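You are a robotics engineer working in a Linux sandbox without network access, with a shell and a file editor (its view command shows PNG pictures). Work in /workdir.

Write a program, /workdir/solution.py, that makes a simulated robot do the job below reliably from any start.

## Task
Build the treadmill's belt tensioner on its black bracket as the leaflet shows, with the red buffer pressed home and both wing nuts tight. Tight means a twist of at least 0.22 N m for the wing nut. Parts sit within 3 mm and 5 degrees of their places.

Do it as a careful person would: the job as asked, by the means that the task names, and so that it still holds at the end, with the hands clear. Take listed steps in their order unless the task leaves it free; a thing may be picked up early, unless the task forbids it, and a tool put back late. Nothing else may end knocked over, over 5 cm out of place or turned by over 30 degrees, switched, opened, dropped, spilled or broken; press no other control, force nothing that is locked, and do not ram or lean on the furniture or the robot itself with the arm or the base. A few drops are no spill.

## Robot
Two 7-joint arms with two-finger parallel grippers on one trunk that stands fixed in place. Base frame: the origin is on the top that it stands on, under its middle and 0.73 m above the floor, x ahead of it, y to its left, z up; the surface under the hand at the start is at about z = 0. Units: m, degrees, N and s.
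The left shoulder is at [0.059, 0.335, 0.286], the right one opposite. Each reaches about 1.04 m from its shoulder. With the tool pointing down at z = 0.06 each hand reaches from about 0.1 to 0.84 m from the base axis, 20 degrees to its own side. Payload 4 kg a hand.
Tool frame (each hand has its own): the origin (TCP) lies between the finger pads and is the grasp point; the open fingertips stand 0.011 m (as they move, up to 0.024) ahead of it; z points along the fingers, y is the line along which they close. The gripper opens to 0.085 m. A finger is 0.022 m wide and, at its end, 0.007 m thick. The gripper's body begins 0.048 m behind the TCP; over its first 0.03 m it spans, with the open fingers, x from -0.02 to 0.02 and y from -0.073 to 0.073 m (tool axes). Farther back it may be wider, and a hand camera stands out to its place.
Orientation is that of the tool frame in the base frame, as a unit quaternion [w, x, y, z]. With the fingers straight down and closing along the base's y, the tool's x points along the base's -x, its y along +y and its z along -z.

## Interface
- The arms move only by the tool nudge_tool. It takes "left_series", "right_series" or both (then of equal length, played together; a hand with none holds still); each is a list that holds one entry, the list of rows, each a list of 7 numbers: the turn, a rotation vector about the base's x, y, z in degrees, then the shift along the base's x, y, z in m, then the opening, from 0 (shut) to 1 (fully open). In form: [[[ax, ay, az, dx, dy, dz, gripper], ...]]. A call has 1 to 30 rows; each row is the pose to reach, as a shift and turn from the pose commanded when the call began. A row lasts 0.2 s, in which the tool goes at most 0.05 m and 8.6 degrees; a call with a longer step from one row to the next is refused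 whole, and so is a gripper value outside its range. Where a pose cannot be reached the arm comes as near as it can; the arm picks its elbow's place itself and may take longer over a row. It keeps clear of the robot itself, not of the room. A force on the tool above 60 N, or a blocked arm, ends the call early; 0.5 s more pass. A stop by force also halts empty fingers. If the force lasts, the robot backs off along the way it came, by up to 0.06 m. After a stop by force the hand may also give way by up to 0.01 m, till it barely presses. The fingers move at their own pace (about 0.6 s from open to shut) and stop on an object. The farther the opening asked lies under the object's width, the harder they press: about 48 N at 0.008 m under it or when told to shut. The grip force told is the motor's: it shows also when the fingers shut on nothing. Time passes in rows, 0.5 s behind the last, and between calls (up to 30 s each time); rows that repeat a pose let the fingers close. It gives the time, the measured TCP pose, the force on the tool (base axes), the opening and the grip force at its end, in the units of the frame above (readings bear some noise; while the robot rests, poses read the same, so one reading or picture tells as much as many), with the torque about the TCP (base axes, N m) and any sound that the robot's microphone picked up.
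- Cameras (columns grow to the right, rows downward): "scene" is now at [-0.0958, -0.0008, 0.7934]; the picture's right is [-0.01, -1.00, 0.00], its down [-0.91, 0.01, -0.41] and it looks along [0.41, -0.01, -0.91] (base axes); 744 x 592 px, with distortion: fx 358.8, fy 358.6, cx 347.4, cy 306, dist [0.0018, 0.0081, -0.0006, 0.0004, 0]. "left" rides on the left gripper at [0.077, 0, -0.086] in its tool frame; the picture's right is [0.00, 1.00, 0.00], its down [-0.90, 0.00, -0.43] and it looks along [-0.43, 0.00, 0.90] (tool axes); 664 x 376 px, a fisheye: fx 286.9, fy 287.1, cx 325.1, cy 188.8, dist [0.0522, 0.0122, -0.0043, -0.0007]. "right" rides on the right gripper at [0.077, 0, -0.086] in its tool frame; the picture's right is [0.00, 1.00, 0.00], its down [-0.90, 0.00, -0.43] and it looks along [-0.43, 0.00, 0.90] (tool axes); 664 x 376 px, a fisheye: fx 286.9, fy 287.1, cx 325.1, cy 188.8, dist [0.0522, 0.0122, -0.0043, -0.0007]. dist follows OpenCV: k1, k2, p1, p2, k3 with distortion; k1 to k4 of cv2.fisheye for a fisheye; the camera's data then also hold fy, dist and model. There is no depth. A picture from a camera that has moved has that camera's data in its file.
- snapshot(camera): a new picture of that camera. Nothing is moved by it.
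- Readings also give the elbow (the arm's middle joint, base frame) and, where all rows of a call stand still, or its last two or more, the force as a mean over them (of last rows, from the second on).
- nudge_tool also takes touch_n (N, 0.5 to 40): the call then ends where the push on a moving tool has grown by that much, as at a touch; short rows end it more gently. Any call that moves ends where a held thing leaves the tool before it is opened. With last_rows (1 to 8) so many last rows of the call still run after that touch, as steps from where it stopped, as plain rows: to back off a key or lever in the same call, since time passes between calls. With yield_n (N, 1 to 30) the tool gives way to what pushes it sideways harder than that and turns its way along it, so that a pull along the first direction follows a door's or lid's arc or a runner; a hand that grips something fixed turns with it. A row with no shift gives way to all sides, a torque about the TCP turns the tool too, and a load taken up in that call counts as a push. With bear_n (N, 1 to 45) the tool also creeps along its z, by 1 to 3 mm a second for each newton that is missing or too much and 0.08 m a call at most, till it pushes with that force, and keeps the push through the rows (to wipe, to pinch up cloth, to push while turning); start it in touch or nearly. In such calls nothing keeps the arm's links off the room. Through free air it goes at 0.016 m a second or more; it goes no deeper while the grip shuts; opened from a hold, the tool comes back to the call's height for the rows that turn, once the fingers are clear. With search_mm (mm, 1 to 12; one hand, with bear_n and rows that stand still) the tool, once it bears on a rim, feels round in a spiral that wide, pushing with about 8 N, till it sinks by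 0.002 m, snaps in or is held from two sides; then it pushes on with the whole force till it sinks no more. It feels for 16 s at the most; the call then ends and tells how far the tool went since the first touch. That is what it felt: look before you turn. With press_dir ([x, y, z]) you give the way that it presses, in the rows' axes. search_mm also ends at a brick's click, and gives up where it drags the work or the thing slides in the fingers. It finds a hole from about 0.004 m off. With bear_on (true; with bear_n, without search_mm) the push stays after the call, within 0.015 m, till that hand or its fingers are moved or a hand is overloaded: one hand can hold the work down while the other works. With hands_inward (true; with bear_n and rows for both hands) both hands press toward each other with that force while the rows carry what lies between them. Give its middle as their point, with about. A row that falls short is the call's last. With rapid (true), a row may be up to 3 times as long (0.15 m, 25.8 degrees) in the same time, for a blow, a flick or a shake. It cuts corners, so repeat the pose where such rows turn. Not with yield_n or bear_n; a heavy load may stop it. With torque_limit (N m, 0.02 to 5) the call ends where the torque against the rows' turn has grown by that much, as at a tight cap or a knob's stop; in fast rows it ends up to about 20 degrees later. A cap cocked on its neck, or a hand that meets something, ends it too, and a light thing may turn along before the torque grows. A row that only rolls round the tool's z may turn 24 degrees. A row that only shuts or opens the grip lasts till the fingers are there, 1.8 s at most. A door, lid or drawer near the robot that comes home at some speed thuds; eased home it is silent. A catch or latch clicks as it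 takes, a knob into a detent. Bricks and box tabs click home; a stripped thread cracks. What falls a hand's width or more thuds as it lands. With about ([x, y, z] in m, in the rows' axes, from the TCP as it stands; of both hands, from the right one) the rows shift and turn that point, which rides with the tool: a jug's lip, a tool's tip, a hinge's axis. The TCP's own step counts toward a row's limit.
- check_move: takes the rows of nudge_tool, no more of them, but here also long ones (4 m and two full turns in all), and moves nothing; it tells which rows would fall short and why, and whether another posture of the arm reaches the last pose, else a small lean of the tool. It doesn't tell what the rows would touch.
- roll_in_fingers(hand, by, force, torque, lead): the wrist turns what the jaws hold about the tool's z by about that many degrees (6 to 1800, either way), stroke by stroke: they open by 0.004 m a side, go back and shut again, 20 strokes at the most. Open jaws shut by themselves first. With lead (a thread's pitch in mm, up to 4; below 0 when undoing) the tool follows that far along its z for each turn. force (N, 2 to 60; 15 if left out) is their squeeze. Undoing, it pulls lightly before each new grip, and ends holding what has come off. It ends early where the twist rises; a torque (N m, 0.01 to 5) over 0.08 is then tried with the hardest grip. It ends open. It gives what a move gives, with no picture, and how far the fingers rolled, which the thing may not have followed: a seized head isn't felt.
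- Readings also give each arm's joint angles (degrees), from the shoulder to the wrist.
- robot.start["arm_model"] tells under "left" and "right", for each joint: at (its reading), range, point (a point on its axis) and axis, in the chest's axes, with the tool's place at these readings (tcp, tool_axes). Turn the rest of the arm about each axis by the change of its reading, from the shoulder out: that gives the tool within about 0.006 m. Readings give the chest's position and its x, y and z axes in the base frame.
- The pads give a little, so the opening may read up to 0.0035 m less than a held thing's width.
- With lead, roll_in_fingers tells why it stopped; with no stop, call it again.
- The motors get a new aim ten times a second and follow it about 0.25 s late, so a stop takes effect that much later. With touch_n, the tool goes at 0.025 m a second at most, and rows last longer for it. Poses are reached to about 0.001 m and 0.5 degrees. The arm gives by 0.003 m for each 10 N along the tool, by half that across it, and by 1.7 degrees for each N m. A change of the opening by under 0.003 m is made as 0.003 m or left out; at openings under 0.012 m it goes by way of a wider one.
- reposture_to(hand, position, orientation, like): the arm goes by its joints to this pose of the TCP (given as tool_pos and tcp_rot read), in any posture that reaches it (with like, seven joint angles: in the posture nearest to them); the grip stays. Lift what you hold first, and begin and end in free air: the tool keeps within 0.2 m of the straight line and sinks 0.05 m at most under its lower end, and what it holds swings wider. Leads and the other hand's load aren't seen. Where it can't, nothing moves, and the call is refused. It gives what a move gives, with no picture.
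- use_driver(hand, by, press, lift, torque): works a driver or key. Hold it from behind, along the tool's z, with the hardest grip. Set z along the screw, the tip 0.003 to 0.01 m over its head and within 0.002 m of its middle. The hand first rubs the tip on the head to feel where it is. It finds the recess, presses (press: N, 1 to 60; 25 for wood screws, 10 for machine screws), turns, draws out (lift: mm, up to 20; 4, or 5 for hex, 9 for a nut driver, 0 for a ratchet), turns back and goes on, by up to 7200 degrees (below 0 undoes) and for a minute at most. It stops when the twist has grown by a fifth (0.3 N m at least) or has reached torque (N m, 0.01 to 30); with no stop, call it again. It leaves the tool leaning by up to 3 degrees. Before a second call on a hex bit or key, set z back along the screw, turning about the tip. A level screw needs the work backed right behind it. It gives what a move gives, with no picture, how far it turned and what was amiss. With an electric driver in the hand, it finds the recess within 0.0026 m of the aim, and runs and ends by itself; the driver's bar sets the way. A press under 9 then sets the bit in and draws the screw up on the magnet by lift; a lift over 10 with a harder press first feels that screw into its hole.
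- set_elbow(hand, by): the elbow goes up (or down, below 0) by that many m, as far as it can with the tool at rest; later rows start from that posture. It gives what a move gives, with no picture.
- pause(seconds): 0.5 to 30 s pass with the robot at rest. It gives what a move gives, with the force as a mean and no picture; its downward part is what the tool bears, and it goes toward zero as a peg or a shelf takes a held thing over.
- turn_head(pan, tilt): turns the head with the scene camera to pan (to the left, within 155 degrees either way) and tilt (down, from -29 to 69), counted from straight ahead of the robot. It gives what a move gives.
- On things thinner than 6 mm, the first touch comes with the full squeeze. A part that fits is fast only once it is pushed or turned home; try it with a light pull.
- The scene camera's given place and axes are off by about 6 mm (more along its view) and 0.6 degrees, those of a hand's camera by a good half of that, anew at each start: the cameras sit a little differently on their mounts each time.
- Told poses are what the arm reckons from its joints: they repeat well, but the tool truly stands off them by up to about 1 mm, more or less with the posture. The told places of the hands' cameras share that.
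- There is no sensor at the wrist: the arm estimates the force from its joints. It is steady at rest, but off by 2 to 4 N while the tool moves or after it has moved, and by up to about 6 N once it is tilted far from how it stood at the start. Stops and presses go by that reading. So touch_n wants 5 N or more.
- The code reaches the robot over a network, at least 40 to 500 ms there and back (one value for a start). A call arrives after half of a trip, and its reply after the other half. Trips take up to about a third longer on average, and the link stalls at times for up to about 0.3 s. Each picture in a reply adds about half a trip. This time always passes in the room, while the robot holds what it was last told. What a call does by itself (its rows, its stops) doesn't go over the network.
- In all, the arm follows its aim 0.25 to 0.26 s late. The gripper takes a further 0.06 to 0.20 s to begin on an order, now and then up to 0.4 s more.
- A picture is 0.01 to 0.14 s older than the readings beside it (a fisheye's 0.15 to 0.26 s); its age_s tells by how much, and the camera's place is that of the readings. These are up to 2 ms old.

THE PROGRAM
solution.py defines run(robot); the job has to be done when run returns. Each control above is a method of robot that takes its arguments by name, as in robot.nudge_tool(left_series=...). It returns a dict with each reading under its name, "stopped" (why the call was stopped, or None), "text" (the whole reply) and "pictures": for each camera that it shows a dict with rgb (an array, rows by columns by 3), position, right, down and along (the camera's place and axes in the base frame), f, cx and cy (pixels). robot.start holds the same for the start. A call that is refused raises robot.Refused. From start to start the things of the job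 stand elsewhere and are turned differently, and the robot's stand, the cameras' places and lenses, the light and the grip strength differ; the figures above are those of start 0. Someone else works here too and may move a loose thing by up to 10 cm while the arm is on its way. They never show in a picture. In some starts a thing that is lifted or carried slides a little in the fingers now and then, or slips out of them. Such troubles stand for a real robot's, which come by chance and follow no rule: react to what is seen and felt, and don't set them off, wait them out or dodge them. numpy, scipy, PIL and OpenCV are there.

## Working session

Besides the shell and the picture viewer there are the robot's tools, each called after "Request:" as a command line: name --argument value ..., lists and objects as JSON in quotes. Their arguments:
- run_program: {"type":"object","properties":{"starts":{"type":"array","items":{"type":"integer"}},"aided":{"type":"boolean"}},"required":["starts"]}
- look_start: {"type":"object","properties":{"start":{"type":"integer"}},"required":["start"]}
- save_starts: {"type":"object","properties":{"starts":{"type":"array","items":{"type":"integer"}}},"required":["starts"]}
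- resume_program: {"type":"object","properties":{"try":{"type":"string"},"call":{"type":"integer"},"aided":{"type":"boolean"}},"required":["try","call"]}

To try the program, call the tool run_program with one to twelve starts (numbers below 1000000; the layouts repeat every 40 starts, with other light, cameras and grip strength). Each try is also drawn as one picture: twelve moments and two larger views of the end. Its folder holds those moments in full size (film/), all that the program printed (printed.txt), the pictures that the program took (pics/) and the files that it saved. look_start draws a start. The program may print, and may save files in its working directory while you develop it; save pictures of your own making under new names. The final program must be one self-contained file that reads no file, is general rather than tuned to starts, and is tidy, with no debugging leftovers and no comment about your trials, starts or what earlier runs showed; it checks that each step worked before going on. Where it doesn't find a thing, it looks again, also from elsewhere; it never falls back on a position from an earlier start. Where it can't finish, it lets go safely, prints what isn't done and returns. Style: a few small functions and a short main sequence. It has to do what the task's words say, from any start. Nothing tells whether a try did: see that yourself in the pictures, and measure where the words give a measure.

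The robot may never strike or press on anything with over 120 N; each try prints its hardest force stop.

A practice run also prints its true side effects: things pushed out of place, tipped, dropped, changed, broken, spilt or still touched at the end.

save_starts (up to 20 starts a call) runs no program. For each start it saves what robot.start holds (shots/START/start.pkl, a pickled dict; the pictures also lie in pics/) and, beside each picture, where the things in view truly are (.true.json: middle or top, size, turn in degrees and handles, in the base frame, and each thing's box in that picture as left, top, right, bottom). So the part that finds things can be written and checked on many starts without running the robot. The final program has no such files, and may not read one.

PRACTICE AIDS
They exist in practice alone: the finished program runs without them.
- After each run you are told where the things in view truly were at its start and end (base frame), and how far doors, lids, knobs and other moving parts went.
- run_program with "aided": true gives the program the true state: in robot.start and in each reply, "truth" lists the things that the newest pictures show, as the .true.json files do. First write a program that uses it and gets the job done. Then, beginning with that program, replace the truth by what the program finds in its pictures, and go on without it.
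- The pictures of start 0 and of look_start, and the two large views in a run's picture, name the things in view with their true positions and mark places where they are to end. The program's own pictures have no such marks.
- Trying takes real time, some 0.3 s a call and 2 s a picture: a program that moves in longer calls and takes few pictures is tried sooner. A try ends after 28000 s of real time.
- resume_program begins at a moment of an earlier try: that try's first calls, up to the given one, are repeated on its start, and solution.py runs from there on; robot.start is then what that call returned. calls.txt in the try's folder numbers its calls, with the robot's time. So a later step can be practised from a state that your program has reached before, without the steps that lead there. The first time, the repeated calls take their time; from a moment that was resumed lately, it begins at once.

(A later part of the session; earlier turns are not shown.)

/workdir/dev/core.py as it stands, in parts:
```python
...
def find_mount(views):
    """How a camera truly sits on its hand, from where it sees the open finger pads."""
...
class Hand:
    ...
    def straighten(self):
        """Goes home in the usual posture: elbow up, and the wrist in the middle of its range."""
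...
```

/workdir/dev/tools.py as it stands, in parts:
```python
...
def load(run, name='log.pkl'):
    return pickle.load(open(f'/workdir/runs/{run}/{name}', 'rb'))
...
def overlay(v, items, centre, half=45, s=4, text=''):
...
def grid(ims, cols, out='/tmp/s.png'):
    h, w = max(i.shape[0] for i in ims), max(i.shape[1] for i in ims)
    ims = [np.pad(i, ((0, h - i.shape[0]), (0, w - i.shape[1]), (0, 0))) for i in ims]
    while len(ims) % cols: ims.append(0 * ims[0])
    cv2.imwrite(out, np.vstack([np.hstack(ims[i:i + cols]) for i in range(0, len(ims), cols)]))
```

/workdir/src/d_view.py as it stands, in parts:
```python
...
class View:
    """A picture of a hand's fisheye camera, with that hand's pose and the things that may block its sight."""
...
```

View /tmp/s.png

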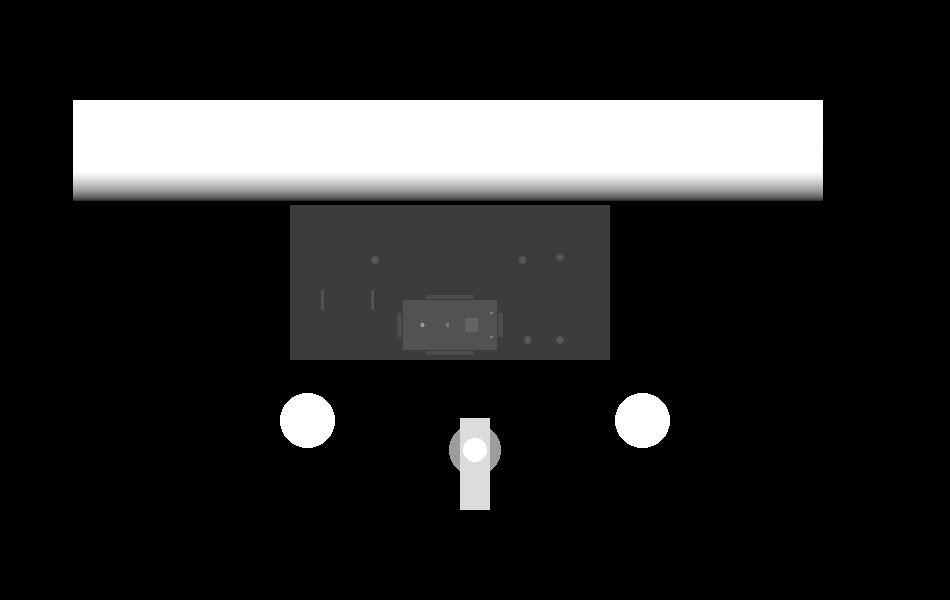

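Request:
run_program --starts '[42,54,63,79,77,69,51,60,47,70,75,50]' --aided true

```text
start 42: the program ran to its end; ended at 134 s after 103 calls; force stops 0; side effects: none; picture: runs/014_start42/film.png
truly, at the start (base frame, m): pivot bush middle [0.122, 0.01, 0.011], turned -103.0 degrees; swing arm middle [0.302, 0.349, 0.046], turned -144.0 degrees; thick washer middle [0.38, 0.2, 0.019], turned -90.0 degrees; axle spacer middle [0.243, -0.11, 0.015], turned -101.0 degrees; ball bearing middle [0.22, -0.17, 0.022], turned -90.0 degrees; idler pulley middle [0.099, -0.138, 0.014], turned 43.0 degrees; ball bearing middle [0.385, -0.17, 0.022], turned -90.0 degrees; thick washer middle [0.38, -0.095, 0.019], turned -90.0 degrees; belt guide middle [0.133, -0.242, 0.009], turned 35.0 degrees; stop buffer middle [0.171, 0.284, 0.016], turned -107.0 degrees; wing nut middle [0.37, 0.095, 0.019], turned -90.0 degrees; wing nut middle [0.419, -0.023, 0.017], turned 178.0 degrees; peg tin middle [0.61, -0.16, 0.02], turned -90.0 degrees; peg middle [0.59, -0.25, 0.008], turned -6.0 degrees; tensioner leaflet middle [0.6, 0.25, 0.133], turned -90.0 degrees; tensioner parts board middle [0.335, 0.05, 0.011], turned -90.0 degrees
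truly, at the end (base frame, m): pivot bush middle [0.122, 0.01, 0.011], turned -103.0 degrees; swing arm middle [0.302, 0.349, 0.046], turned -144.0 degrees; thick washer middle [0.38, 0.2, 0.019], turned -90.0 degrees; axle spacer middle [0.243, -0.11, 0.015], turned -101.0 degrees; ball bearing middle [0.22, -0.17, 0.022], turned -90.0 degrees; idler pulley middle [0.099, -0.138, 0.014], turned 43.0 degrees; ball bearing middle [0.385, -0.17, 0.022], turned -90.0 degrees; thick washer middle [0.38, -0.095, 0.019], turned -90.0 degrees; belt guide middle [0.133, -0.242, 0.009], turned 35.0 degrees; stop buffer middle [0.171, 0.284, 0.016], turned -107.0 degrees; wing nut middle [0.37, 0.095, 0.019], turned -90.0 degrees; wing nut middle [0.419, -0.023, 0.017], turned 178.0 degrees; tensioner bracket middle [0.25, 0.05, 0.035], turned -90.0 degrees; tensioner parts board middle [0.335, 0.05, 0.011], turned -90.0 degrees; tensioner leaflet middle [0.6, 0.25, 0.133], turned -90.0 degrees; serviette middle [0.09, -0.723, 0.017], its own corners [[0.093, -0.654, 0.003], [0.021, -0.71, 0.001], [0.07, -0.859, 0.001], [0.17, -0.72, 0.001]], 34% lying open
2 vm /workdir/runs/014_start42
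right home 12.4 [ 0.  -0.6  0.2]
left home 27.0 [ 0.3 -0.3 -0.5]
12 parts 58.6 67.29526257514954 0.619698122
done 134.0 175.17204213142395 3.03327649

start 54: the program ran to its end; ended at 122 s after 103 calls; force stops 0; side effects: none; picture: runs/014_start54/film.png
truly, at the start (base frame, m): pivot bush middle [0.178, 0.223, 0.017], turned -159.0 degrees; swing arm middle [0.31, 0.155, 0.054], turned -170.0 degrees; thick washer middle [0.38, 0.05, 0.019], turned -90.0 degrees; axle spacer middle [0.163, -0.017, 0.008], turned 91.0 degrees; ball bearing middle [0.22, -0.32, 0.022], turned -90.0 degrees; idler pulley middle [0.292, -0.3, 0.023], turned 135.0 degrees; ball bearing middle [0.385, -0.32, 0.022], turned -90.0 degrees; thick washer middle [0.38, -0.245, 0.019], turned -90.0 degrees; belt guide middle [0.208, -0.451, 0.009], turned -121.0 degrees; stop buffer middle [0.155, 0.063, 0.012], turned 51.0 degrees; wing nut middle [0.325, -0.076, 0.017], turned 70.0 degrees; wing nut middle [0.447, -0.316, 0.017], turned -127.0 degrees; tensioner leaflet middle [0.6, 0.1, 0.133], turned -90.0 degrees; tensioner parts board middle [0.335, -0.1, 0.011], turned -90.0 degrees; tensioner bracket middle [0.25, -0.1, 0.035], turned -90.0 degrees; peg tin middle [0.61, -0.31, 0.02], turned -90.0 degrees
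truly, at the end (base frame, m): pivot bush middle [0.178, 0.223, 0.017], turned -159.0 degrees; swing arm middle [0.31, 0.155, 0.054], turned -170.0 degrees; thick washer middle [0.38, 0.05, 0.019], turned -90.0 degrees; axle spacer middle [0.163, -0.017, 0.008], turned 91.0 degrees; ball bearing middle [0.22, -0.32, 0.022], turned -90.0 degrees; idler pulley middle [0.292, -0.3, 0.023], turned 135.0 degrees; ball bearing middle [0.385, -0.32, 0.022], turned -90.0 degrees; thick washer middle [0.38, -0.245, 0.019], turned -90.0 degrees; belt guide middle [0.208, -0.451, 0.009], turned -121.0 degrees; stop buffer middle [0.155, 0.063, 0.012], turned 51.0 degrees; wing nut middle [0.325, -0.076, 0.017], turned 70.0 degrees; wing nut middle [0.447, -0.316, 0.017], turned -127.0 degrees; tensioner bracket middle [0.25, -0.1, 0.035], turned -90.0 degrees; tensioner parts board middle [0.335, -0.1, 0.011], turned -90.0 degrees; tensioner leaflet middle [0.6, 0.1, 0.133], turned -90.0 degrees; serviette middle [0.09, -0.873, 0.017], its own corners [[0.093, -0.804, 0.003], [0.021, -0.86, 0.001], [0.07, -1.009, 0.001], [0.17, -0.87, 0.001]], 34% lying open
2 vm /workdir/runs/014_start54
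right home 11.8 [ 0.3  0.3 -0.1]
left home 25.5 [-0.1 -0.5 -0.1]
12 parts 56.1 63.21521615982056 0.601037577
OFF ('washer', array([380.,  50.,  19.])) left [13.77 24.17 -0.3 ]
OFF ('arm', array([310., 155.,  54.])) left [13.92 24.34 -0.3 ]
OFF ('arm', array([310., 155.,  54.])) left [13.84 24.36  0.3 ]
done 121.8 162.7184739112854 2.994909578

start 63: the program ran to its end; ended at 140 s after 123 calls; force stops 0; side effects: none; picture: runs/014_start63/film.png
truly, at the start (base frame, m): pivot bush middle [0.235, 0.49, 0.02], turned 92.0 degrees; swing arm middle [0.125, 0.474, 0.042], turned 26.0 degrees; thick washer middle [0.38, 0.4, 0.019], turned -90.0 degrees; axle spacer middle [0.17, 0.266, 0.01], turned -2.0 degrees; ball bearing middle [0.22, 0.03, 0.022], turned -90.0 degrees; idler pulley middle [0.1, 0.197, 0.014], turned -105.0 degrees; ball bearing middle [0.385, 0.03, 0.022], turned -90.0 degrees; thick washer middle [0.38, 0.105, 0.019], turned -90.0 degrees; belt guide middle [0.103, 0.035, 0.031], turned 9.0 degrees; stop buffer middle [0.291, 0.466, 0.021], turned 23.0 degrees; wing nut middle [0.344, 0.473, 0.017], turned 133.0 degrees; wing nut middle [0.459, 0.207, 0.017], turned -109.0 degrees; tensioner leaflet middle [0.6, 0.45, 0.133], turned -90.0 degrees; tensioner parts board middle [0.335, 0.25, 0.011], turned -90.0 degrees; tensioner bracket middle [0.25, 0.25, 0.035], turned -90.0 degrees; peg tin middle [0.61, 0.04, 0.02], turned -90.0 degrees
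truly, at the end (base frame, m): pivot bush middle [0.235, 0.49, 0.02], turned 92.0 degrees; swing arm middle [0.125, 0.474, 0.042], turned 26.0 degrees; thick washer middle [0.38, 0.4, 0.019], turned -90.0 degrees; axle spacer middle [0.17, 0.266, 0.01], turned -2.0 degrees; ball bearing middle [0.22, 0.03, 0.022], turned -90.0 degrees; idler pulley middle [0.1, 0.197, 0.014], turned -105.0 degrees; ball bearing middle [0.385, 0.03, 0.022], turned -90.0 degrees; thick washer middle [0.38, 0.105, 0.019], turned -90.0 degrees; belt guide middle [0.103, 0.035, 0.031], turned 9.0 degrees; stop buffer middle [0.291, 0.466, 0.021], turned 23.0 degrees; wing nut middle [0.344, 0.473, 0.017], turned 133.0 degrees; wing nut middle [0.459, 0.207, 0.017], turned -109.0 degrees; tensioner parts board middle [0.335, 0.25, 0.011], turned -90.0 degrees; tensioner bracket middle [0.25, 0.25, 0.035], turned -90.0 degrees; tensioner leaflet middle [0.6, 0.45, 0.133], turned -90.0 degrees; serviette middle [0.09, -0.523, 0.017], its own corners [[0.093, -0.454, 0.003], [0.021, -0.51, 0.001], [0.07, -0.659, 0.001], [0.17, -0.52, 0.001]], 34% lying open
short: row 5 (row 5: joint 1 at its end (1 is at the shoulder); short by 0.023 m and 1.0 degrees; another posture of the arm reaches the last pose)
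   check: left hand would fall short: row 9, 10 (row 9: joint 1 at its end (1 is at the shoulder); short by 0.01 m and 5.0 degrees; another posture of the arm reaches the last pose)
   check: left hand would fall short: row 3, 4, 5, 6, 7 (row 3: joint 1 at its end (1 is at the shoulder); short by 0.031 m and 26.0 degrees; another posture of the arm reaches the last pose)
   check: left hand would fall short: row 3, 4, 5, 6, 7 (row 3: joint 1 at its end (1 is at the shoulder); short by 0.021 m and 19.0 degrees; another posture of the arm reaches the last pose)
   check: left hand would fall short: row 4, 5, 6, 7 (row 4: joint 1 at its end (1 is at the shoulder); short by 0.04 m and 37.0 degrees; another posture of the arm reaches the last pose)
   check: left hand would fall short: row 5, 6, 7 (row 5: joint 1 at its end (1 is at the shoulder); short by 0.021 m and 19.0 degrees; another posture of the arm reaches the last pose)
   check: left hand would fall short: row 9, 10, 11 (row 9: joint 1 at its end (1 is at the shoulder); short by 0.052 m and 30.0 degrees; another posture of the arm reaches the last pose)
OFF ('guide', array([103.,  35.,  31.])) left [80.34 46.3   0.35]
OFF ('guide', array([103.,  35.,  31.])) left [80.42 47.1  -0.02]
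OFF ('washer', array([380., 105.,  19.])) left [80.09 47.03  0.1 ]
OFF ('washer', array([380., 105.,  19.])) left [79.97 46.87  0.7 ]
OFF ('nut', array([459., 207.,  17.])) left [80.3  47.05  0.  ]
OFF ('nut', array([459., 207.,  17.])) left [80.   46.45  0.4 ]
OFF ('bracket', array([250., 250.,  27.])) left [80.56 46.78  0.48]
OFF ('bracket', array([250., 250.,  27.])) left [79.72 46.8   0.28]
OFF ('washer', array([380., 400.,  19.])) left [79.6  46.82  0.1 ]
OFF ('washer', array([380., 400.,  19.])) left [80.1  46.18  0.1 ]
OFF ('buffer', array([291., 466.,  21.])) left [79.99 46.08  0.43]
OFF ('buffer', array([291., 466.,  21.])) left [80.3  46.14  0.62]
OFF ('nut', array([344., 473.,  17.])) left [80.06 46.58  0.  ]
OFF ('nut', array([344., 473.,  17.])) left [80.31 46.52  0.5 ]
OFF ('arm', array([125., 474.,  42.])) left [79.98 46.45  0.95]
OFF ('arm', array([125., 474.,  42.])) left [80.44 46.34  0.41]
OFF ('bush', array([235., 490.,  20.])) left [80.34 46.47  0.17]
OFF ('bush', array([235., 490.,  20.])) left [79.85 46.53  0.28]
done 140.2 179.1491334438324 3.20625236

start 79: the program ran to its end; ended at 124 s after 103 calls; force stops 0; side effects: none; picture: runs/014_start79/film.png
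truly, at the start (base frame, m): pivot bush middle [0.05, 0.072, 0.011], turned -17.0 degrees; swing arm middle [0.21, 0.185, 0.044], turned -91.0 degrees; thick washer middle [0.38, 0.0, 0.019], turned -90.0 degrees; axle spacer middle [0.161, -0.204, 0.006], turned -104.0 degrees; ball bearing middle [0.22, -0.37, 0.022], turned -90.0 degrees; idler pulley middle [0.3, -0.32, 0.023], turned -90.0 degrees; ball bearing middle [0.385, -0.37, 0.022], turned -90.0 degrees; thick washer middle [0.38, -0.295, 0.019], turned -90.0 degrees; belt guide middle [0.097, -0.456, 0.031], turned 151.0 degrees; stop buffer middle [0.167, -0.014, 0.012], turned -11.0 degrees; wing nut middle [0.35, -0.123, 0.017], turned -41.0 degrees; wing nut middle [0.446, -0.283, 0.017], turned -156.0 degrees; tensioner parts board middle [0.335, -0.15, 0.011], turned -90.0 degrees; tensioner bracket middle [0.25, -0.15, 0.035], turned -90.0 degrees; tensioner leaflet middle [0.6, 0.05, 0.133], turned -90.0 degrees; peg middle [0.595, -0.505, 0.008], turned 5.0 degrees
truly, at the end (base frame, m): pivot bush middle [0.05, 0.072, 0.011], turned -17.0 degrees; swing arm middle [0.21, 0.185, 0.044], turned -91.0 degrees; thick washer middle [0.38, 0.0, 0.019], turned -90.0 degrees; axle spacer middle [0.161, -0.204, 0.006], turned -104.0 degrees; ball bearing middle [0.22, -0.37, 0.022], turned -90.0 degrees; idler pulley middle [0.3, -0.32, 0.023], turned -90.0 degrees; ball bearing middle [0.385, -0.37, 0.022], turned -90.0 degrees; thick washer middle [0.38, -0.295, 0.019], turned -90.0 degrees; belt guide middle [0.097, -0.456, 0.031], turned 151.0 degrees; stop buffer middle [0.167, -0.014, 0.012], turned -11.0 degrees; wing nut middle [0.35, -0.123, 0.017], turned -41.0 degrees; wing nut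 middle [0.446, -0.283, 0.017], turned -156.0 degrees; tensioner parts board middle [0.335, -0.15, 0.011], turned -90.0 degrees; tensioner bracket middle [0.25, -0.15, 0.035], turned -90.0 degrees; tensioner leaflet middle [0.6, 0.05, 0.133], turned -90.0 degrees; fondue base middle [0.298, -0.025, -0.218], turned -90.0 degrees
2 vm /workdir/runs/014_start79
right home 9.5 [-0.6  0.2  0.1]
left home 22.6 [0.1 0.1 0.1]
12 parts 53.5 59.65690898895264 0.632822392
done 123.5 161.8638117313385 3.048256804

start 77: the program ran to its end; ended at 151 s after 103 calls; force stops 0; side effects: none; picture: runs/014_start77/film.png
truly, at the start (base frame, m): pivot bush middle [0.172, 0.12, 0.017], turned -149.0 degrees; swing arm middle [0.127, 0.021, 0.037], turned 57.0 degrees; thick washer middle [0.38, 0.0, 0.019], turned -90.0 degrees; axle spacer middle [0.163, -0.143, 0.008], turned -88.0 degrees; ball bearing middle [0.22, -0.37, 0.022], turned -90.0 degrees; idler pulley middle [0.066, -0.163, 0.014], turned -56.0 degrees; ball bearing middle [0.385, -0.37, 0.022], turned -90.0 degrees; thick washer middle [0.38, -0.295, 0.019], turned -90.0 degrees; belt guide middle [0.288, -0.375, 0.04], turned 77.0 degrees; stop buffer middle [0.235, 0.024, 0.021], turned 84.0 degrees; wing nut middle [0.466, -0.066, 0.017], turned 129.0 degrees; wing nut middle [0.469, -0.384, 0.017], turned -149.0 degrees; tensioner leaflet middle [0.605, 0.052, 0.133], turned -90.0 degrees; peg middle [0.59, -0.45, 0.008], turned -6.0 degrees; peg middle [0.595, -0.505, 0.008], turned 5.0 degrees; peg tin middle [0.61, -0.36, 0.02], turned -90.0 degrees
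truly, at the end (base frame, m): pivot bush middle [0.172, 0.12, 0.017], turned -149.0 degrees; swing arm middle [0.127, 0.021, 0.037], turned 57.0 degrees; thick washer middle [0.38, 0.0, 0.019], turned -90.0 degrees; axle spacer middle [0.163, -0.143, 0.008], turned -88.0 degrees; ball bearing middle [0.22, -0.37, 0.022], turned -90.0 degrees; idler pulley middle [0.066, -0.163, 0.014], turned -56.0 degrees; ball bearing middle [0.385, -0.37, 0.022], turned -90.0 degrees; thick washer middle [0.38, -0.295, 0.019], turned -90.0 degrees; belt guide middle [0.288, -0.375, 0.04], turned 77.0 degrees; stop buffer middle [0.235, 0.024, 0.021], turned 84.0 degrees; wing nut middle [0.466, -0.066, 0.017], turned 129.0 degrees; wing nut middle [0.469, -0.384, 0.017], turned -149.0 degrees; tensioner bracket middle [0.25, -0.15, 0.035], turned -90.0 degrees; tensioner parts board middle [0.335, -0.15, 0.011], turned -90.0 degrees; tensioner leaflet middle [0.605, 0.052, 0.133], turned -90.0 degrees; serviette middle [0.09, -0.923, 0.017], its own corners [[0.093, -0.854, 0.003], [0.021, -0.91, 0.001], [0.07, -1.059, 0.001], [0.17, -0.92, 0.001]], 34% lying open
2 vm /workdir/runs/014_start77
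right home 10.7 [-0.4  0.2  0. ]
left home 25.6 [-0.4 -0.1  0.7]
12 parts 63.3 69.3165762424469 0.642762004
done 150.9 184.13860297203064 2.944620761

start 69: the program ran to its end; ended at 161 s after 103 calls; force stops 0; side effects: none; picture: runs/014_start69/film.png
truly, at the start (base frame, m): pivot bush middle [0.151, 0.27, 0.011], turned 151.0 degrees; swing arm middle [0.136, 0.061, 0.04], turned -73.0 degrees; thick washer middle [0.38, 0.1, 0.019], turned -90.0 degrees; axle spacer middle [0.267, 0.115, 0.015], turned 88.0 degrees; ball bearing middle [0.22, -0.27, 0.022], turned -90.0 degrees; idler pulley middle [0.156, -0.184, 0.019], turned -178.0 degrees; ball bearing middle [0.385, -0.27, 0.022], turned -90.0 degrees; thick washer middle [0.38, -0.195, 0.019], turned -90.0 degrees; belt guide middle [0.31, -0.358, 0.04], turned 95.0 degrees; stop buffer middle [0.229, 0.28, 0.017], turned -5.0 degrees; wing nut middle [0.371, -0.04, 0.017], turned 141.0 degrees; wing nut middle [0.446, -0.093, 0.017], turned 162.0 degrees; tensioner parts board middle [0.335, -0.05, 0.011], turned -90.0 degrees; tensioner bracket middle [0.25, -0.05, 0.035], turned -90.0 degrees; tensioner leaflet middle [0.6, 0.15, 0.133], turned -90.0 degrees
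truly, at the end (base frame, m): pivot bush middle [0.151, 0.27, 0.011], turned 151.0 degrees; swing arm middle [0.136, 0.061, 0.04], turned -73.0 degrees; axle spacer middle [0.267, 0.115, 0.015], turned 88.0 degrees; ball bearing middle [0.22, -0.27, 0.022], turned -90.0 degrees; idler pulley middle [0.156, -0.184, 0.019], turned -178.0 degrees; ball bearing middle [0.385, -0.27, 0.022], turned -90.0 degrees; thick washer middle [0.38, -0.195, 0.019], turned -90.0 degrees; belt guide middle [0.31, -0.358, 0.04], turned 95.0 degrees; stop buffer middle [0.229, 0.28, 0.017], turned -5.0 degrees; wing nut middle [0.371, -0.04, 0.017], turned 141.0 degrees; wing nut middle [0.446, -0.093, 0.017], turned 162.0 degrees; tensioner bracket middle [0.25, -0.05, 0.035], turned -90.0 degrees; tensioner parts board middle [0.335, -0.05, 0.011], turned -90.0 degrees; serviette middle [0.09, -0.823, 0.017], its own corners [[0.093, -0.754, 0.003], [0.021, -0.81, 0.001], [0.07, -0.959, 0.001], [0.17, -0.82, 0.001]], 34% lying open; tensioner leaflet middle [0.6, 0.15, 0.133], turned -90.0 degrees
2 vm /workdir/runs/014_start69
right home 13.2 [ 0.  -0.5  0.1]
left home 26.1 [-0.2  0.   0.2]
12 parts 66.8 73.6627848148346 0.664136945
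done 160.4 192.68144154548645 2.985010295

start 51: the program ran to its end; ended at 128 s after 103 calls; force stops 0; side effects: none; picture: runs/014_start51/film.png
truly, at the start (base frame, m): pivot bush middle [0.165, 0.171, 0.015], turned -2.0 degrees; swing arm middle [0.3, 0.262, 0.054], turned -90.0 degrees; thick washer middle [0.38, 0.2, 0.019], turned -90.0 degrees; axle spacer middle [0.154, 0.106, 0.006], turned -2.0 degrees; ball bearing middle [0.22, -0.17, 0.022], turned -90.0 degrees; idler pulley middle [0.152, -0.052, 0.018], turned -180.0 degrees; ball bearing middle [0.385, -0.17, 0.022], turned -90.0 degrees; thick washer middle [0.38, -0.095, 0.019], turned -90.0 degrees; belt guide middle [0.317, -0.186, 0.04], turned 6.0 degrees; stop buffer middle [0.151, 0.279, 0.012], turned -12.0 degrees; wing nut middle [0.351, 0.269, 0.017], turned 53.0 degrees; wing nut middle [0.338, -0.008, 0.017], turned 176.0 degrees; tensioner parts board middle [0.335, 0.05, 0.011], turned -90.0 degrees; tensioner bracket middle [0.25, 0.05, 0.035], turned -90.0 degrees; tensioner leaflet middle [0.604, 0.241, 0.133], turned -91.0 degrees; peg tin middle [0.61, -0.16, 0.02], turned -90.0 degrees
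truly, at the end (base frame, m): pivot bush middle [0.165, 0.171, 0.015], turned -2.0 degrees; swing arm middle [0.3, 0.262, 0.054], turned -90.0 degrees; thick washer middle [0.38, 0.2, 0.019], turned -90.0 degrees; axle spacer middle [0.154, 0.106, 0.006], turned -2.0 degrees; ball bearing middle [0.22, -0.17, 0.022], turned -90.0 degrees; idler pulley middle [0.152, -0.052, 0.018], turned -180.0 degrees; ball bearing middle [0.385, -0.17, 0.022], turned -90.0 degrees; thick washer middle [0.38, -0.095, 0.019], turned -90.0 degrees; belt guide middle [0.317, -0.186, 0.04], turned 6.0 degrees; stop buffer middle [0.151, 0.279, 0.012], turned -12.0 degrees; wing nut middle [0.351, 0.269, 0.017], turned 53.0 degrees; wing nut middle [0.338, -0.008, 0.017], turned 176.0 degrees; tensioner bracket middle [0.25, 0.05, 0.035], turned -90.0 degrees; tensioner parts board middle [0.335, 0.05, 0.011], turned -90.0 degrees; serviette middle [0.09, -0.723, 0.017], its own corners [[0.093, -0.654, 0.003], [0.021, -0.71, 0.001], [0.07, -0.859, 0.001], [0.17, -0.72, 0.001]], 34% lying open; tensioner leaflet middle [0.604, 0.241, 0.133], turned -91.0 degrees
2 vm /workdir/runs/014_start51
right home 12.5 [0.1 0.  0. ]
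left home 24.4 [ 0.4  0.  -0.3]
12 parts 56.7 65.21314096450806 0.638161762
done 128.1 167.57268238067627 3.059451686

start 60: the program ran to its end; ended at 140 s after 103 calls; force stops 0; side effects: none; picture: runs/014_start60/film.png
truly, at the start (base frame, m): pivot bush middle [0.143, 0.083, 0.02], turned -14.0 degrees; swing arm middle [0.268, 0.188, 0.05], turned -166.0 degrees; thick washer middle [0.33, 0.1, 0.019], turned -90.0 degrees; axle spacer middle [0.131, -0.177, 0.015], turned -73.0 degrees; ball bearing middle [0.17, -0.27, 0.022], turned -90.0 degrees; idler pulley middle [0.051, -0.122, 0.014], turned -23.0 degrees; ball bearing middle [0.335, -0.27, 0.022], turned -90.0 degrees; thick washer middle [0.33, -0.195, 0.019], turned -90.0 degrees; belt guide middle [0.189, -0.362, 0.04], turned -72.0 degrees; stop buffer middle [0.008, 0.149, 0.012], turned -20.0 degrees; wing nut middle [0.43, -0.039, 0.017], turned -87.0 degrees; wing nut middle [0.373, -0.063, 0.017], turned -88.0 degrees; tensioner leaflet middle [0.55, 0.15, 0.133], turned -90.0 degrees; tensioner parts board middle [0.285, -0.05, 0.011], turned -90.0 degrees; peg middle [0.54, -0.35, 0.008], turned -6.0 degrees; peg middle [0.545, -0.405, 0.008], turned 5.0 degrees
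truly, at the end (base frame, m): pivot bush middle [0.143, 0.083, 0.02], turned -14.0 degrees; swing arm middle [0.268, 0.188, 0.05], turned -166.0 degrees; thick washer middle [0.33, 0.1, 0.019], turned -90.0 degrees; axle spacer middle [0.131, -0.177, 0.015], turned -73.0 degrees; ball bearing middle [0.17, -0.27, 0.022], turned -90.0 degrees; idler pulley middle [0.051, -0.122, 0.014], turned -23.0 degrees; ball bearing middle [0.335, -0.27, 0.022], turned -90.0 degrees; thick washer middle [0.33, -0.195, 0.019], turned -90.0 degrees; belt guide middle [0.189, -0.362, 0.04], turned -72.0 degrees; stop buffer middle [0.008, 0.149, 0.012], turned -20.0 degrees; wing nut middle [0.43, -0.039, 0.017], turned -87.0 degrees; wing nut middle [0.373, -0.063, 0.017], turned -88.0 degrees; tensioner parts board middle [0.285, -0.05, 0.011], turned -90.0 degrees; tensioner bracket middle [0.2, -0.05, 0.035], turned -90.0 degrees; tensioner leaflet middle [0.55, 0.15, 0.133], turned -90.0 degrees; serviette middle [0.04, -0.823, 0.017], its own corners [[0.043, -0.754, 0.003], [-0.029, -0.81, 0.001], [0.02, -0.959, 0.001], [0.12, -0.82, 0.001]], 34% lying open
2 vm /workdir/runs/014_start60
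right home 12.8 [-0.2 -0.1  0.2]
left home 26.9 [-0.1 -0.2 -0.2]
12 parts 61.2 66.52510213851929 0.618016598
done 139.2 172.6108319759369 3.037444171

start 47: the program ran to its end; ended at 124 s after 103 calls; force stops 0; side effects: none; picture: runs/014_start47/film.png
truly, at the start (base frame, m): pivot bush middle [0.245, 0.133, 0.02], turned -49.0 degrees; swing arm middle [0.238, 0.249, 0.046], turned 16.0 degrees; thick washer middle [0.38, 0.1, 0.019], turned -90.0 degrees; axle spacer middle [0.134, -0.089, 0.006], turned -110.0 degrees; ball bearing middle [0.22, -0.27, 0.022], turned -90.0 degrees; idler pulley middle [0.311, -0.232, 0.023], turned 10.0 degrees; ball bearing middle [0.385, -0.27, 0.022], turned -90.0 degrees; thick washer middle [0.38, -0.195, 0.019], turned -90.0 degrees; belt guide middle [0.216, -0.405, 0.014], turned -81.0 degrees; stop buffer middle [0.181, 0.182, 0.021], turned -132.0 degrees; wing nut middle [0.449, 0.042, 0.017], turned -21.0 degrees; wing nut middle [0.391, -0.069, 0.017], turned -22.0 degrees; tensioner leaflet middle [0.6, 0.15, 0.133], turned -90.0 degrees; tensioner parts board middle [0.335, -0.05, 0.011], turned -90.0 degrees; peg tin middle [0.61, -0.26, 0.02], turned -90.0 degrees; tensioner bracket middle [0.25, -0.05, 0.035], turned -90.0 degrees
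truly, at the end (base frame, m): pivot bush middle [0.245, 0.133, 0.02], turned -49.0 degrees; swing arm middle [0.238, 0.249, 0.046], turned 16.0 degrees; thick washer middle [0.38, 0.1, 0.019], turned -90.0 degrees; axle spacer middle [0.134, -0.089, 0.006], turned -110.0 degrees; ball bearing middle [0.22, -0.27, 0.022], turned -90.0 degrees; idler pulley middle [0.311, -0.232, 0.023], turned 10.0 degrees; ball bearing middle [0.385, -0.27, 0.022], turned -90.0 degrees; thick washer middle [0.38, -0.195, 0.019], turned -90.0 degrees; belt guide middle [0.216, -0.405, 0.014], turned -81.0 degrees; stop buffer middle [0.181, 0.182, 0.021], turned -132.0 degrees; wing nut middle [0.449, 0.042, 0.017], turned -21.0 degrees; wing nut middle [0.391, -0.069, 0.017], turned -22.0 degrees; tensioner bracket middle [0.25, -0.05, 0.035], turned -90.0 degrees; tensioner parts board middle [0.335, -0.05, 0.011], turned -90.0 degrees; serviette middle [0.09, -0.823, 0.017], its own corners [[0.093, -0.754, 0.003], [0.021, -0.81, 0.001], [0.07, -0.959, 0.001], [0.17, -0.82, 0.001]], 34% lying open; tensioner leaflet middle [0.6, 0.15, 0.133], turned -90.0 degrees
2 vm /workdir/runs/014_start47
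right home 12.3 [ 0.1  0.1 -0.1]
left home 26.1 [0.2 0.  0.1]
12 parts 56.5 62.96404194831848 0.624709504
done 123.7 165.98448848724365 2.961595837

start 70: the program ran to its end; ended at 136 s after 103 calls; force stops 0; side effects: none; picture: runs/014_start70/film.png
truly, at the start (base frame, m): pivot bush middle [0.123, 0.202, 0.017], turned -106.0 degrees; swing arm middle [0.179, 0.096, 0.05], turned 168.0 degrees; thick washer middle [0.33, 0.1, 0.019], turned -90.0 degrees; axle spacer middle [0.11, -0.145, 0.006], turned 78.0 degrees; ball bearing middle [0.17, -0.27, 0.022], turned -90.0 degrees; idler pulley middle [0.25, -0.22, 0.023], turned -90.0 degrees; ball bearing middle [0.335, -0.27, 0.022], turned -90.0 degrees; thick washer middle [0.33, -0.195, 0.019], turned -90.0 degrees; belt guide middle [0.293, -0.329, 0.04], turned 102.0 degrees; stop buffer middle [0.223, 0.186, 0.021], turned 50.0 degrees; wing nut middle [0.362, 0.147, 0.017], turned -16.0 degrees; wing nut middle [0.291, -0.119, 0.017], turned 125.0 degrees; tensioner leaflet middle [0.55, 0.15, 0.133], turned -90.0 degrees; peg tin middle [0.56, -0.26, 0.02], turned -90.0 degrees; peg middle [0.54, -0.35, 0.008], turned -6.0 degrees; peg middle [0.545, -0.405, 0.008], turned 5.0 degrees
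truly, at the end (base frame, m): pivot bush middle [0.123, 0.202, 0.017], turned -106.0 degrees; swing arm middle [0.179, 0.096, 0.05], turned 168.0 degrees; thick washer middle [0.33, 0.1, 0.019], turned -90.0 degrees; axle spacer middle [0.11, -0.145, 0.006], turned 78.0 degrees; ball bearing middle [0.17, -0.27, 0.022], turned -90.0 degrees; idler pulley middle [0.25, -0.22, 0.023], turned -90.0 degrees; ball bearing middle [0.335, -0.27, 0.022], turned -90.0 degrees; thick washer middle [0.33, -0.195, 0.019], turned -90.0 degrees; belt guide middle [0.293, -0.329, 0.04], turned 102.0 degrees; stop buffer middle [0.223, 0.186, 0.021], turned 50.0 degrees; wing nut middle [0.362, 0.147, 0.017], turned -16.0 degrees; wing nut middle [0.291, -0.119, 0.017], turned 125.0 degrees; tensioner parts board middle [0.285, -0.05, 0.011], turned -90.0 degrees; tensioner bracket middle [0.2, -0.05, 0.035], turned -90.0 degrees; tensioner leaflet middle [0.55, 0.15, 0.133], turned -90.0 degrees; serviette middle [0.04, -0.823, 0.017], its own corners [[0.043, -0.754, 0.003], [-0.029, -0.81, 0.001], [0.02, -0.959, 0.001], [0.12, -0.82, 0.001]], 34% lying open
2 vm /workdir/runs/014_start70
right home 12.5 [0.5 0.  0.4]
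left home 26.5 [0.2 0.  0.3]
12 parts 60.3 68.2311577796936 0.570937864
done 135.2 170.60992455482483 2.929605736

start 75: the program ran to its end; ended at 145 s after 103 calls; force stops 0; side effects: none; picture: runs/014_start75/film.png
truly, at the start (base frame, m): pivot bush middle [0.194, 0.222, 0.02], turned -177.0 degrees; swing arm middle [0.3, 0.357, 0.046], turned 176.0 degrees; thick washer middle [0.38, 0.2, 0.019], turned -90.0 degrees; axle spacer middle [0.22, -0.105, 0.023], turned -90.0 degrees; ball bearing middle [0.22, -0.17, 0.022], turned -90.0 degrees; idler pulley middle [0.119, -0.061, 0.014], turned -82.0 degrees; ball bearing middle [0.385, -0.17, 0.022], turned -90.0 degrees; thick washer middle [0.38, -0.095, 0.019], turned -90.0 degrees; belt guide middle [0.336, -0.187, 0.04], turned -169.0 degrees; stop buffer middle [0.158, 0.147, 0.012], turned 88.0 degrees; wing nut middle [0.462, 0.065, 0.017], turned 4.0 degrees; wing nut middle [0.353, -0.264, 0.017], turned 167.0 degrees; tensioner leaflet middle [0.6, 0.25, 0.133], turned -90.0 degrees; peg tin middle [0.61, -0.16, 0.02], turned -90.0 degrees; tensioner parts board middle [0.335, 0.05, 0.011], turned -90.0 degrees; peg middle [0.59, -0.25, 0.008], turned -6.0 degrees
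truly, at the end (base frame, m): pivot bush middle [0.194, 0.222, 0.02], turned -177.0 degrees; swing arm middle [0.3, 0.357, 0.046], turned 176.0 degrees; thick washer middle [0.38, 0.2, 0.019], turned -90.0 degrees; axle spacer middle [0.22, -0.105, 0.023], turned -90.0 degrees; ball bearing middle [0.22, -0.17, 0.022], turned -90.0 degrees; idler pulley middle [0.119, -0.061, 0.014], turned -82.0 degrees; ball bearing middle [0.385, -0.17, 0.022], turned -90.0 degrees; thick washer middle [0.38, -0.095, 0.019], turned -90.0 degrees; belt guide middle [0.336, -0.187, 0.04], turned -169.0 degrees; stop buffer middle [0.158, 0.147, 0.012], turned 88.0 degrees; wing nut middle [0.462, 0.065, 0.017], turned 4.0 degrees; wing nut middle [0.353, -0.264, 0.017], turned 167.0 degrees; tensioner bracket middle [0.25, 0.05, 0.035], turned -90.0 degrees; tensioner parts board middle [0.335, 0.05, 0.011], turned -90.0 degrees; tensioner leaflet middle [0.6, 0.25, 0.133], turned -90.0 degrees; serviette middle [0.09, -0.723, 0.017], its own corners [[0.093, -0.654, 0.003], [0.021, -0.71, 0.001], [0.07, -0.859, 0.001], [0.17, -0.72, 0.001]], 34% lying open
2 vm /workdir/runs/014_start75
right home 13.2 [ 0.3 -0.1  0.2]
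left home 27.6 [0.2 0.5 0. ]
12 parts 62.3 68.47173976898193 0.64850333
done 144.7 181.57391214370728 3.071853785

start 50: the program ran to its end; ended at 136 s after 103 calls; force stops 0; side effects: none; picture: runs/014_start50/film.png
truly, at the start (base frame, m): pivot bush middle [0.108, 0.058, 0.011], turned -82.0 degrees; swing arm middle [0.227, 0.22, 0.05], turned -54.0 degrees; thick washer middle [0.33, 0.15, 0.019], turned -90.0 degrees; axle spacer middle [0.118, -0.02, 0.006], turned -161.0 degrees; ball bearing middle [0.17, -0.22, 0.022], turned -90.0 degrees; idler pulley middle [0.249, -0.187, 0.023], turned 113.0 degrees; ball bearing middle [0.335, -0.22, 0.022], turned -90.0 degrees; thick washer middle [0.33, -0.145, 0.019], turned -90.0 degrees; belt guide middle [0.023, -0.202, 0.031], turned -168.0 degrees; stop buffer middle [0.135, 0.252, 0.021], turned -45.0 degrees; wing nut middle [0.352, 0.093, 0.017], turned -164.0 degrees; wing nut middle [0.343, -0.095, 0.017], turned -36.0 degrees; tensioner leaflet middle [0.55, 0.2, 0.133], turned -90.0 degrees; peg tin middle [0.56, -0.21, 0.02], turned -90.0 degrees; tensioner parts board middle [0.285, 0.0, 0.011], turned -90.0 degrees; peg middle [0.54, -0.3, 0.008], turned -6.0 degrees
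truly, at the end (base frame, m): pivot bush middle [0.108, 0.058, 0.011], turned -82.0 degrees; swing arm middle [0.227, 0.22, 0.05], turned -54.0 degrees; thick washer middle [0.33, 0.15, 0.019], turned -90.0 degrees; axle spacer middle [0.118, -0.02, 0.006], turned -161.0 degrees; ball bearing middle [0.17, -0.22, 0.022], turned -90.0 degrees; idler pulley middle [0.249, -0.187, 0.023], turned 113.0 degrees; ball bearing middle [0.335, -0.22, 0.022], turned -90.0 degrees; thick washer middle [0.33, -0.145, 0.019], turned -90.0 degrees; belt guide middle [0.023, -0.202, 0.031], turned -168.0 degrees; stop buffer middle [0.135, 0.252, 0.021], turned -45.0 degrees; wing nut middle [0.352, 0.093, 0.017], turned -164.0 degrees; wing nut middle [0.343, -0.095, 0.017], turned -36.0 degrees; tensioner bracket middle [0.2, 0.0, 0.035], turned -90.0 degrees; tensioner parts board middle [0.285, 0.0, 0.011], turned -90.0 degrees; serviette middle [0.04, -0.773, 0.017], its own corners [[0.043, -0.704, 0.003], [-0.029, -0.76, 0.001], [0.02, -0.909, 0.001], [0.12, -0.77, 0.001]], 34% lying open; teal t-shirt middle [0.482, -0.678, 0.022], its own corners (two of the hem, then the upper outer ends) [[0.524, -0.698, 0.001], [0.489, -0.664, 0.022], [0.566, -0.745, 0.003], [0.514, -0.604, 0.001]], the middle of its top edge [0.382, -0.756, 0.004], 24% lying open
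2 vm /workdir/runs/014_start50
right home 12.8 [ 0.1 -0.1  0.7]
left home 26.9 [0.1 0.2 0.1]
12 parts 58.0 64.00710463523865 0.649880995
done 136.0 174.38198065757751 3.077672552
```

```bash
cd /workdir; mkdir -p bak; cat >> dev/tools.py <<'E'
def calls(run):
    out = []
    with open(f'/workdir/runs/{run}/calls.pkl', 'rb') as f:
        while True:
            try: out.append(pickle.load(f))
            except EOFError: return out
E
cat > /tmp/l.py <<'E'
from tools import *
for run,lo,hi in (('014_start63',0,200),('014_start54',60,200)):
    print(run); shown=0
    for n,(name,a,r) in enumerate(calls(run)):
        if name in('nudge_tool','reposture_to') and lo<=n<=hi and ('left_series' in a or a.get('hand')=='left'):
            print(n,name[:5],len(a.get('left_series',[[]])[0]),np.round(np.array(r['left_tool_pos'])*1000),np.round(r['left_joint angles']).astype(int),np.round(np.array(r['left_elbow'])*1000))
            if 'short' in r['text'] and shown<1: print(r['text'][:700]); shown+=1
E
dev/py /tmp/l.py | cut -c1-420 | head -90
```

```text
014_start63
1 nudge 2 [432. 481. 400.] [  -1   12   29   76   -6   93 -152] [153. 337. 696.]
7 nudge 1 [433. 481. 400.] [  -1   12   29   76   -6   93 -152] [154. 337. 696.]
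8 repos 0 [340. 200. 260.] [ 40   3  16 113  -1  64 -23] [ 83. 318. 706.]
10 nudge 16 [200. 640. 330.] [-4  7 71 99 -7 79 76] [119. 343. 702.]
12 nudge 10 [350. 400. 290.] [ 21  -1  35 110   0  70  14] [ 62. 336. 707.]
15 nudge 13 [350. 110. 290.] [ 44   9   8 100  -1  71 -35] [112. 288. 701.]
18 nudge 8 [190. 111. 290.] [ 55  -6  -4 115   0  70 -58] [ 41. 367. 705.]
21 nudge 13 [220. 430. 290.] [ 45 -31  44 124  21  81  -9] [-85. 486. 649.]
24 nudge 10 [199. 640. 330.] [ 52 -42  71  99  39  96  17] [-100.  554.  604.]
50 nudge 19 [237. 103. 123.] [175 -35 105 132  47  49 -43] [294. 335. 636.]
52 nudge 5 [228.  99. 122.] [175 -45  94 132  55  59 -56] [353. 341. 588.]
clock: 86.7
left_tool_pos: [0.2284, 0.0987, 0.1215]
left_tcp_rot: [0.0, 0.866, -0.501, -0.001]
left_contact_force: [0.2, 2.3, -0.3]
left_wrist_torque: [-0.41, -0.01, -0.09]
left_finger_gap: 0.0851
left_finger_force: 0.1
left_joint angles: [175.4, -45.1, 94.0, 132.3, 55.1, 59.2, -56.0]
left_elbow: [0.353, 0.3408, 0.588]
left hand out of reach, approached as far as the arm can: row 1 (row 1: joint 1 at its end (1 is at the shoulder); short by 0.025 m and 0.0 degrees)
right_tool_pos: [0.2, -0.64, 0.3301]
right_tcp_rot: [0.0, 1.0, 0.0, 0.002]
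right_contact_force: [-0.9, 0.7, 0.3]
right_wrist_torque: [-0.16, -0.03, 0.0]
right_finger_gap: 0.0851
right_finger_force: 0.1
right_joint angles: [-17.0, 
55 nudge 10 [444. 149. 122.] [159 -53 104 108  57  68 -46] [376. 436. 543.]
57 nudge 5 [392.  60. 122.] [174 -52 106 107  55  67 -58] [387. 351. 551.]
80 nudge 12 [285. 136. 135.] [160 -66  85 118  49  81  -5] [424. 447. 462.]
82 nudge 5 [162. 137. 174.] [164 -56  75 131  38  71 -20] [392. 416. 529.]
85 nudge 12 [438. 223. 119.] [147 -53 101 114  58  68 -41] [346. 502. 543.]
87 nudge 5 [387. 136. 120.] [161 -50 102 116  56  64 -55] [367. 422. 559.]
90 nudge 10 [484. 307. 117.] [138 -52 107 108  55  66 -53] [311. 539. 552.]
92 nudge 5 [484. 200. 117.] [154 -52 110 105  54  66 -64] [359. 461. 552.]
95 nudge 9 [340. 356. 144.] [134 -49  97 121  50  82 -33] [285. 549. 566.]
97 nudge 5 [273. 245. 134.] [154 -46  99 127  43  73 -52] [330. 450. 585.]
100 nudge 12 [405. 497. 119.] [104 -53  99 116  59  68 -31] [154. 650. 543.]
102 nudge 5 [405. 396. 119.] [117 -49 100 122  56  63 -46] [212. 603. 568.]
105 nudge 10 [321. 553. 129.] [ 94 -55 105 106  44  80 -35] [ 97. 671. 530.]
107 nudge 5 [374. 464. 137.] [107 -53 105 107  39  76 -46] [170. 645. 542.]
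110 nudge 7 [350. 538. 117.] [ 93 -47 104 120  54  60 -48] [ 91. 632. 578.]
112 nudge 5 [403. 446. 118.] [111 -45 106 120  53  58 -64] [180. 599. 587.]
115 nudge 11 [136. 536. 161.] [ 59 -41  96 127  38  75 -47] [-69. 568. 608.]
117 nudge 6 [267. 457. 148.] [ 91 -41 104 123  32  67 -67] [ 78. 600. 608.]
120 nudge 8 [276. 554. 138.] [ 95 -48 105 115  49  80 -44] [102. 634. 574.]
122 nudge 5 [325. 464. 122.] [112 -48 108 116  46  75 -58] [190. 613. 570.]
014_start54
95 nudge 19 [357. 121. 119.] [171 -36 120 119  42  49 -45] [300. 355. 631.]
97 nudge 5 [321.  58. 119.] [175 -58  94 117  62  73 -77] [413. 346. 514.]
clock: 117.1
left_tool_pos: [0.3211, 0.0583, 0.1187]
left_tcp_rot: [0.0, 0.966, -0.26, 0.0]
left_contact_force: [-0.9, 1.1, 0.3]
left_wrist_torque: [-0.11, -0.09, -0.01]
left_finger_gap: 0.0851
left_finger_force: 0.2
left_joint angles: [175.4, -58.0, 93.8, 117.0, 62.1, 73.1, -77.0]
left_elbow: [0.413, 0.3461, 0.514]
left hand out of reach, approached as far as the arm can: row 3 (row 3: joint 1 at its end (1 is at the shoulder); short by 0.028 m and 0.0 degrees)
right_tool_pos: [0.2004, -0.6399, 0.3295]
right_tcp_rot: [0.001, 1.0, -0.002, -0.003]
right_contact_force: [1.1, -0.8, 0.1]
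right_wrist_torque: [0.29, 0.19, -0.15]
right_finger_gap: 0.0851
right_finger_force: 0.1
right_joint angles: 
100 nudge 10 [315. 273. 154.] [133 -58  72 133  55  80 -58] [308. 583. 512.]
102 nudge 6 [238. 140. 154.] [162 -46  80 134  51  67 -81] [349. 410. 581.]
```

```bash
cd /workdir; cat > /tmp/l.py <<'E'
from tools import *
import glob
for run in sorted(glob.glob('/workdir/runs/014_*')):
    run=run.split('/')[-1]; C=calls(run); out={'left':[], 'right':[]}; last=None; dts=[]
    for n,(name,a,r) in enumerate(C):
        if name=='snapshot':
            h=a['camera']; j=C[n-1][2][h+'_joint angles']; out[h].append(f'{j[1]:.0f}/{j[2]:.0f}')
        if name=='reposture_to': dts.append(round(r['clock']-C[n-1][2].get('clock',0),1))
    print(run[4:],dts,'L',' '.join(out['left'][:4]+out['left'][4::2]),'| R',' '.join(out['right'][:4]+out['right'][4::2]))
print(C[3][2]['text'][:300]); print([ (k) for k in C[13][2]])
E
dev/py /tmp/l.py
```

```text
start42 [9.4, 9.8] L -1/34 9/8 -6/-4 -31/44 47/7 34/24 30/15 30/24 16/28 22/34 19/36 28/42 22/53 | R 0/1 11/-29 -6/-35 -18/24 18/-22 30/14 22/13 17/15
start47 [9.6, 9.1] L -0/27 9/7 -6/-5 -29/43 52/13 26/29 33/38 24/40 13/54 | R 0/-0 11/-24 -6/-32 -19/26 37/-31 35/-23 17/-27 26/-14 17/-15 22/-16 16/-7 12/3
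start50 [9.2, 9.3] L -0/28 9/9 -6/-3 -30/43 43/13 34/20 36/22 27/-3 20/30 15/32 28/28 | R 0/1 10/-23 -6/-30 -19/27 44/-32 40/-64 21/-46 22/-25 18/-28 15/-20
start51 [8.9, 7.0] L -1/36 9/10 -6/-3 -31/44 34/24 27/6 16/27 19/37 18/45 16/38 28/43 | R 0/-2 11/-30 -6/-36 -18/23 37/-35 32/-26 26/-27 23/-19 19/-19 10/-26
start54 [9.1, 9.0] L -1/33 9/11 -6/-2 -31/44 -36/120 -58/72 | R 1/-6 11/-29 -6/-36 -18/24 40/-32 26/-17 17/-26 21/-9 11/-21 14/-6 19/-0 21/2 16/5 14/2 14/18
start60 [9.3, 9.0] L -1/28 9/9 -6/-4 -30/43 34/15 26/23 24/15 18/35 | R 0/1 10/-23 -6/-30 -19/26 40/-30 36/-34 29/-29 34/-12 26/-21 16/-14 30/-25 24/-14 21/-3
start63 [8.6, 7.3] L -1/35 9/8 -6/-4 -31/44 -35/105 -53/104 -66/85 -53/101 -52/107 -49/97 -53/99 -55/105 -47/104 -41/96 -48/105 | R 0/1 11/-29 -6/-36 -18/24 47/-33 36/-18
start69 [9.2, 7.2] L -1/36 9/10 -6/-2 -31/44 52/9 36/18 23/36 30/48 20/44 | R 0/-1 11/-30 -6/-36 -18/23 35/-28 30/-21 27/-17 17/-29 29/-17 17/-18 16/-10 18/-9
start70 [9.5, 9.0] L -0/27 9/7 -5/-5 -29/43 39/18 31/10 20/21 18/32 19/32 | R 0/-5 11/-28 -6/-35 -19/24 41/-37 41/-30 30/-33 17/-25 14/-25 30/-27 9/-24 17/-16
start75 [9.4, 9.2] L -0/32 9/5 -5/-7 -30/43 33/18 27/19 34/-15 16/17 30/30 18/24 20/42 | R 0/-0 10/-24 -6/-31 -19/26 42/-31 34/-31 23/-16 18/-17 11/-20 11/-15
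start77 [7.1, 9.3] L -0/36 9/10 -6/-3 -31/44 32/17 33/25 33/17 31/27 18/29 | R 0/-2 11/-30 -6/-36 -18/24 32/-34 21/-60 35/-8 15/-9 8/-10 14/0 15/-1 22/1
start79 [6.8, 8.4] L -1/32 9/11 -6/-2 -30/43 38/11 32/20 30/20 | R 0/-1 11/-29 -6/-36 -18/24 41/-36 43/-46 22/-47 22/-30 23/-20 17/-23 21/-24 9/-27 14/-14 26/8
clock: 2.7
left_tool_pos: [0.3693, -0.0709, 0.4002]
left_tcp_rot: [0.0, 0.0, 1.0, 0.0]
left_contact_force: [0.0, -1.7, 0.5]
left_mean force: [-0.03, -1.67, 0.44]
left_wrist_torque: [0.18, -0.15, -0.13]
left_finger_gap: 0.0851
left_finger_force: 0.0
left_joint angles: [52.2, 27.8, 0.1, 52.7, 0.0, 99.
['stopped', 'text', 'taken', 'truth', 'pictures']
```

```bash
cd /workdir
cat > dev/data.py <<'E'
from tools import *
import glob, os
NAMES = {'pivot bush': 'bush', 'stop buffer': 'buffer', 'swing arm': 'arm', 'axle spacer': 'spacer', 'idler pulley': 'pulley', 'belt guide': 'guide', 'wing nut': 'nut', 'thick washer': 'washer', 'ball bearing': 'bearing'}
RUNS = sorted(r.split('/')[-1] for r in glob.glob('/workdir/runs/014_*'))
def dataset(run):
    d = load(run, 'data.pkl'); cache_file = f'/tmp/mounts_{run}.pkl'
    if os.path.exists(cache_file): mounts = pickle.load(open(cache_file, 'rb'))
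    else:
        mounts = {h: find_mount([View(p, g) for tag, n, p, g, _ in d['log'] if tag == 'survey' and n == h]) for h in ('left', 'right')}
        pickle.dump(mounts, open(cache_file, 'wb'))
    views = [(tag, View(p, g, mounts[n])) for tag, n, p, g, _ in d['log']]
    d['survey'] = [v for tag, v in views if tag == 'survey']
    close = [(tag, v) for tag, v in views if tag != 'survey']
    d['close'] = [(a[0][0], a[0][1], [a[1], b[1]]) for a, b in zip(close[::2], close[1::2])]
    d['parts'] = [(NAMES[t['name']], 1000 * np.array(t['centre']), t) for t in d['truth'] if t['name'] in NAMES]
    d['mounts'] = mounts
    return d
E
cat > /tmp/l.py <<'E'
from data import *
ims=[]
for run in RUNS[:6]:
    t=time.time(); d=dataset(run)
    for kind in ('buffer','pulley','guide','spacer'):
        for k,c,vs in d['close']:
            if k==kind:
                for v in vs: ims.append(overlay(v,[],c,half={'pulley':55,'guide':80}.get(k,27),s={'pulley':1.5,'guide':1}.get(k,3)))
grid(ims,8)
E
dev/py /tmp/l.py
```

```text
(no output)
```

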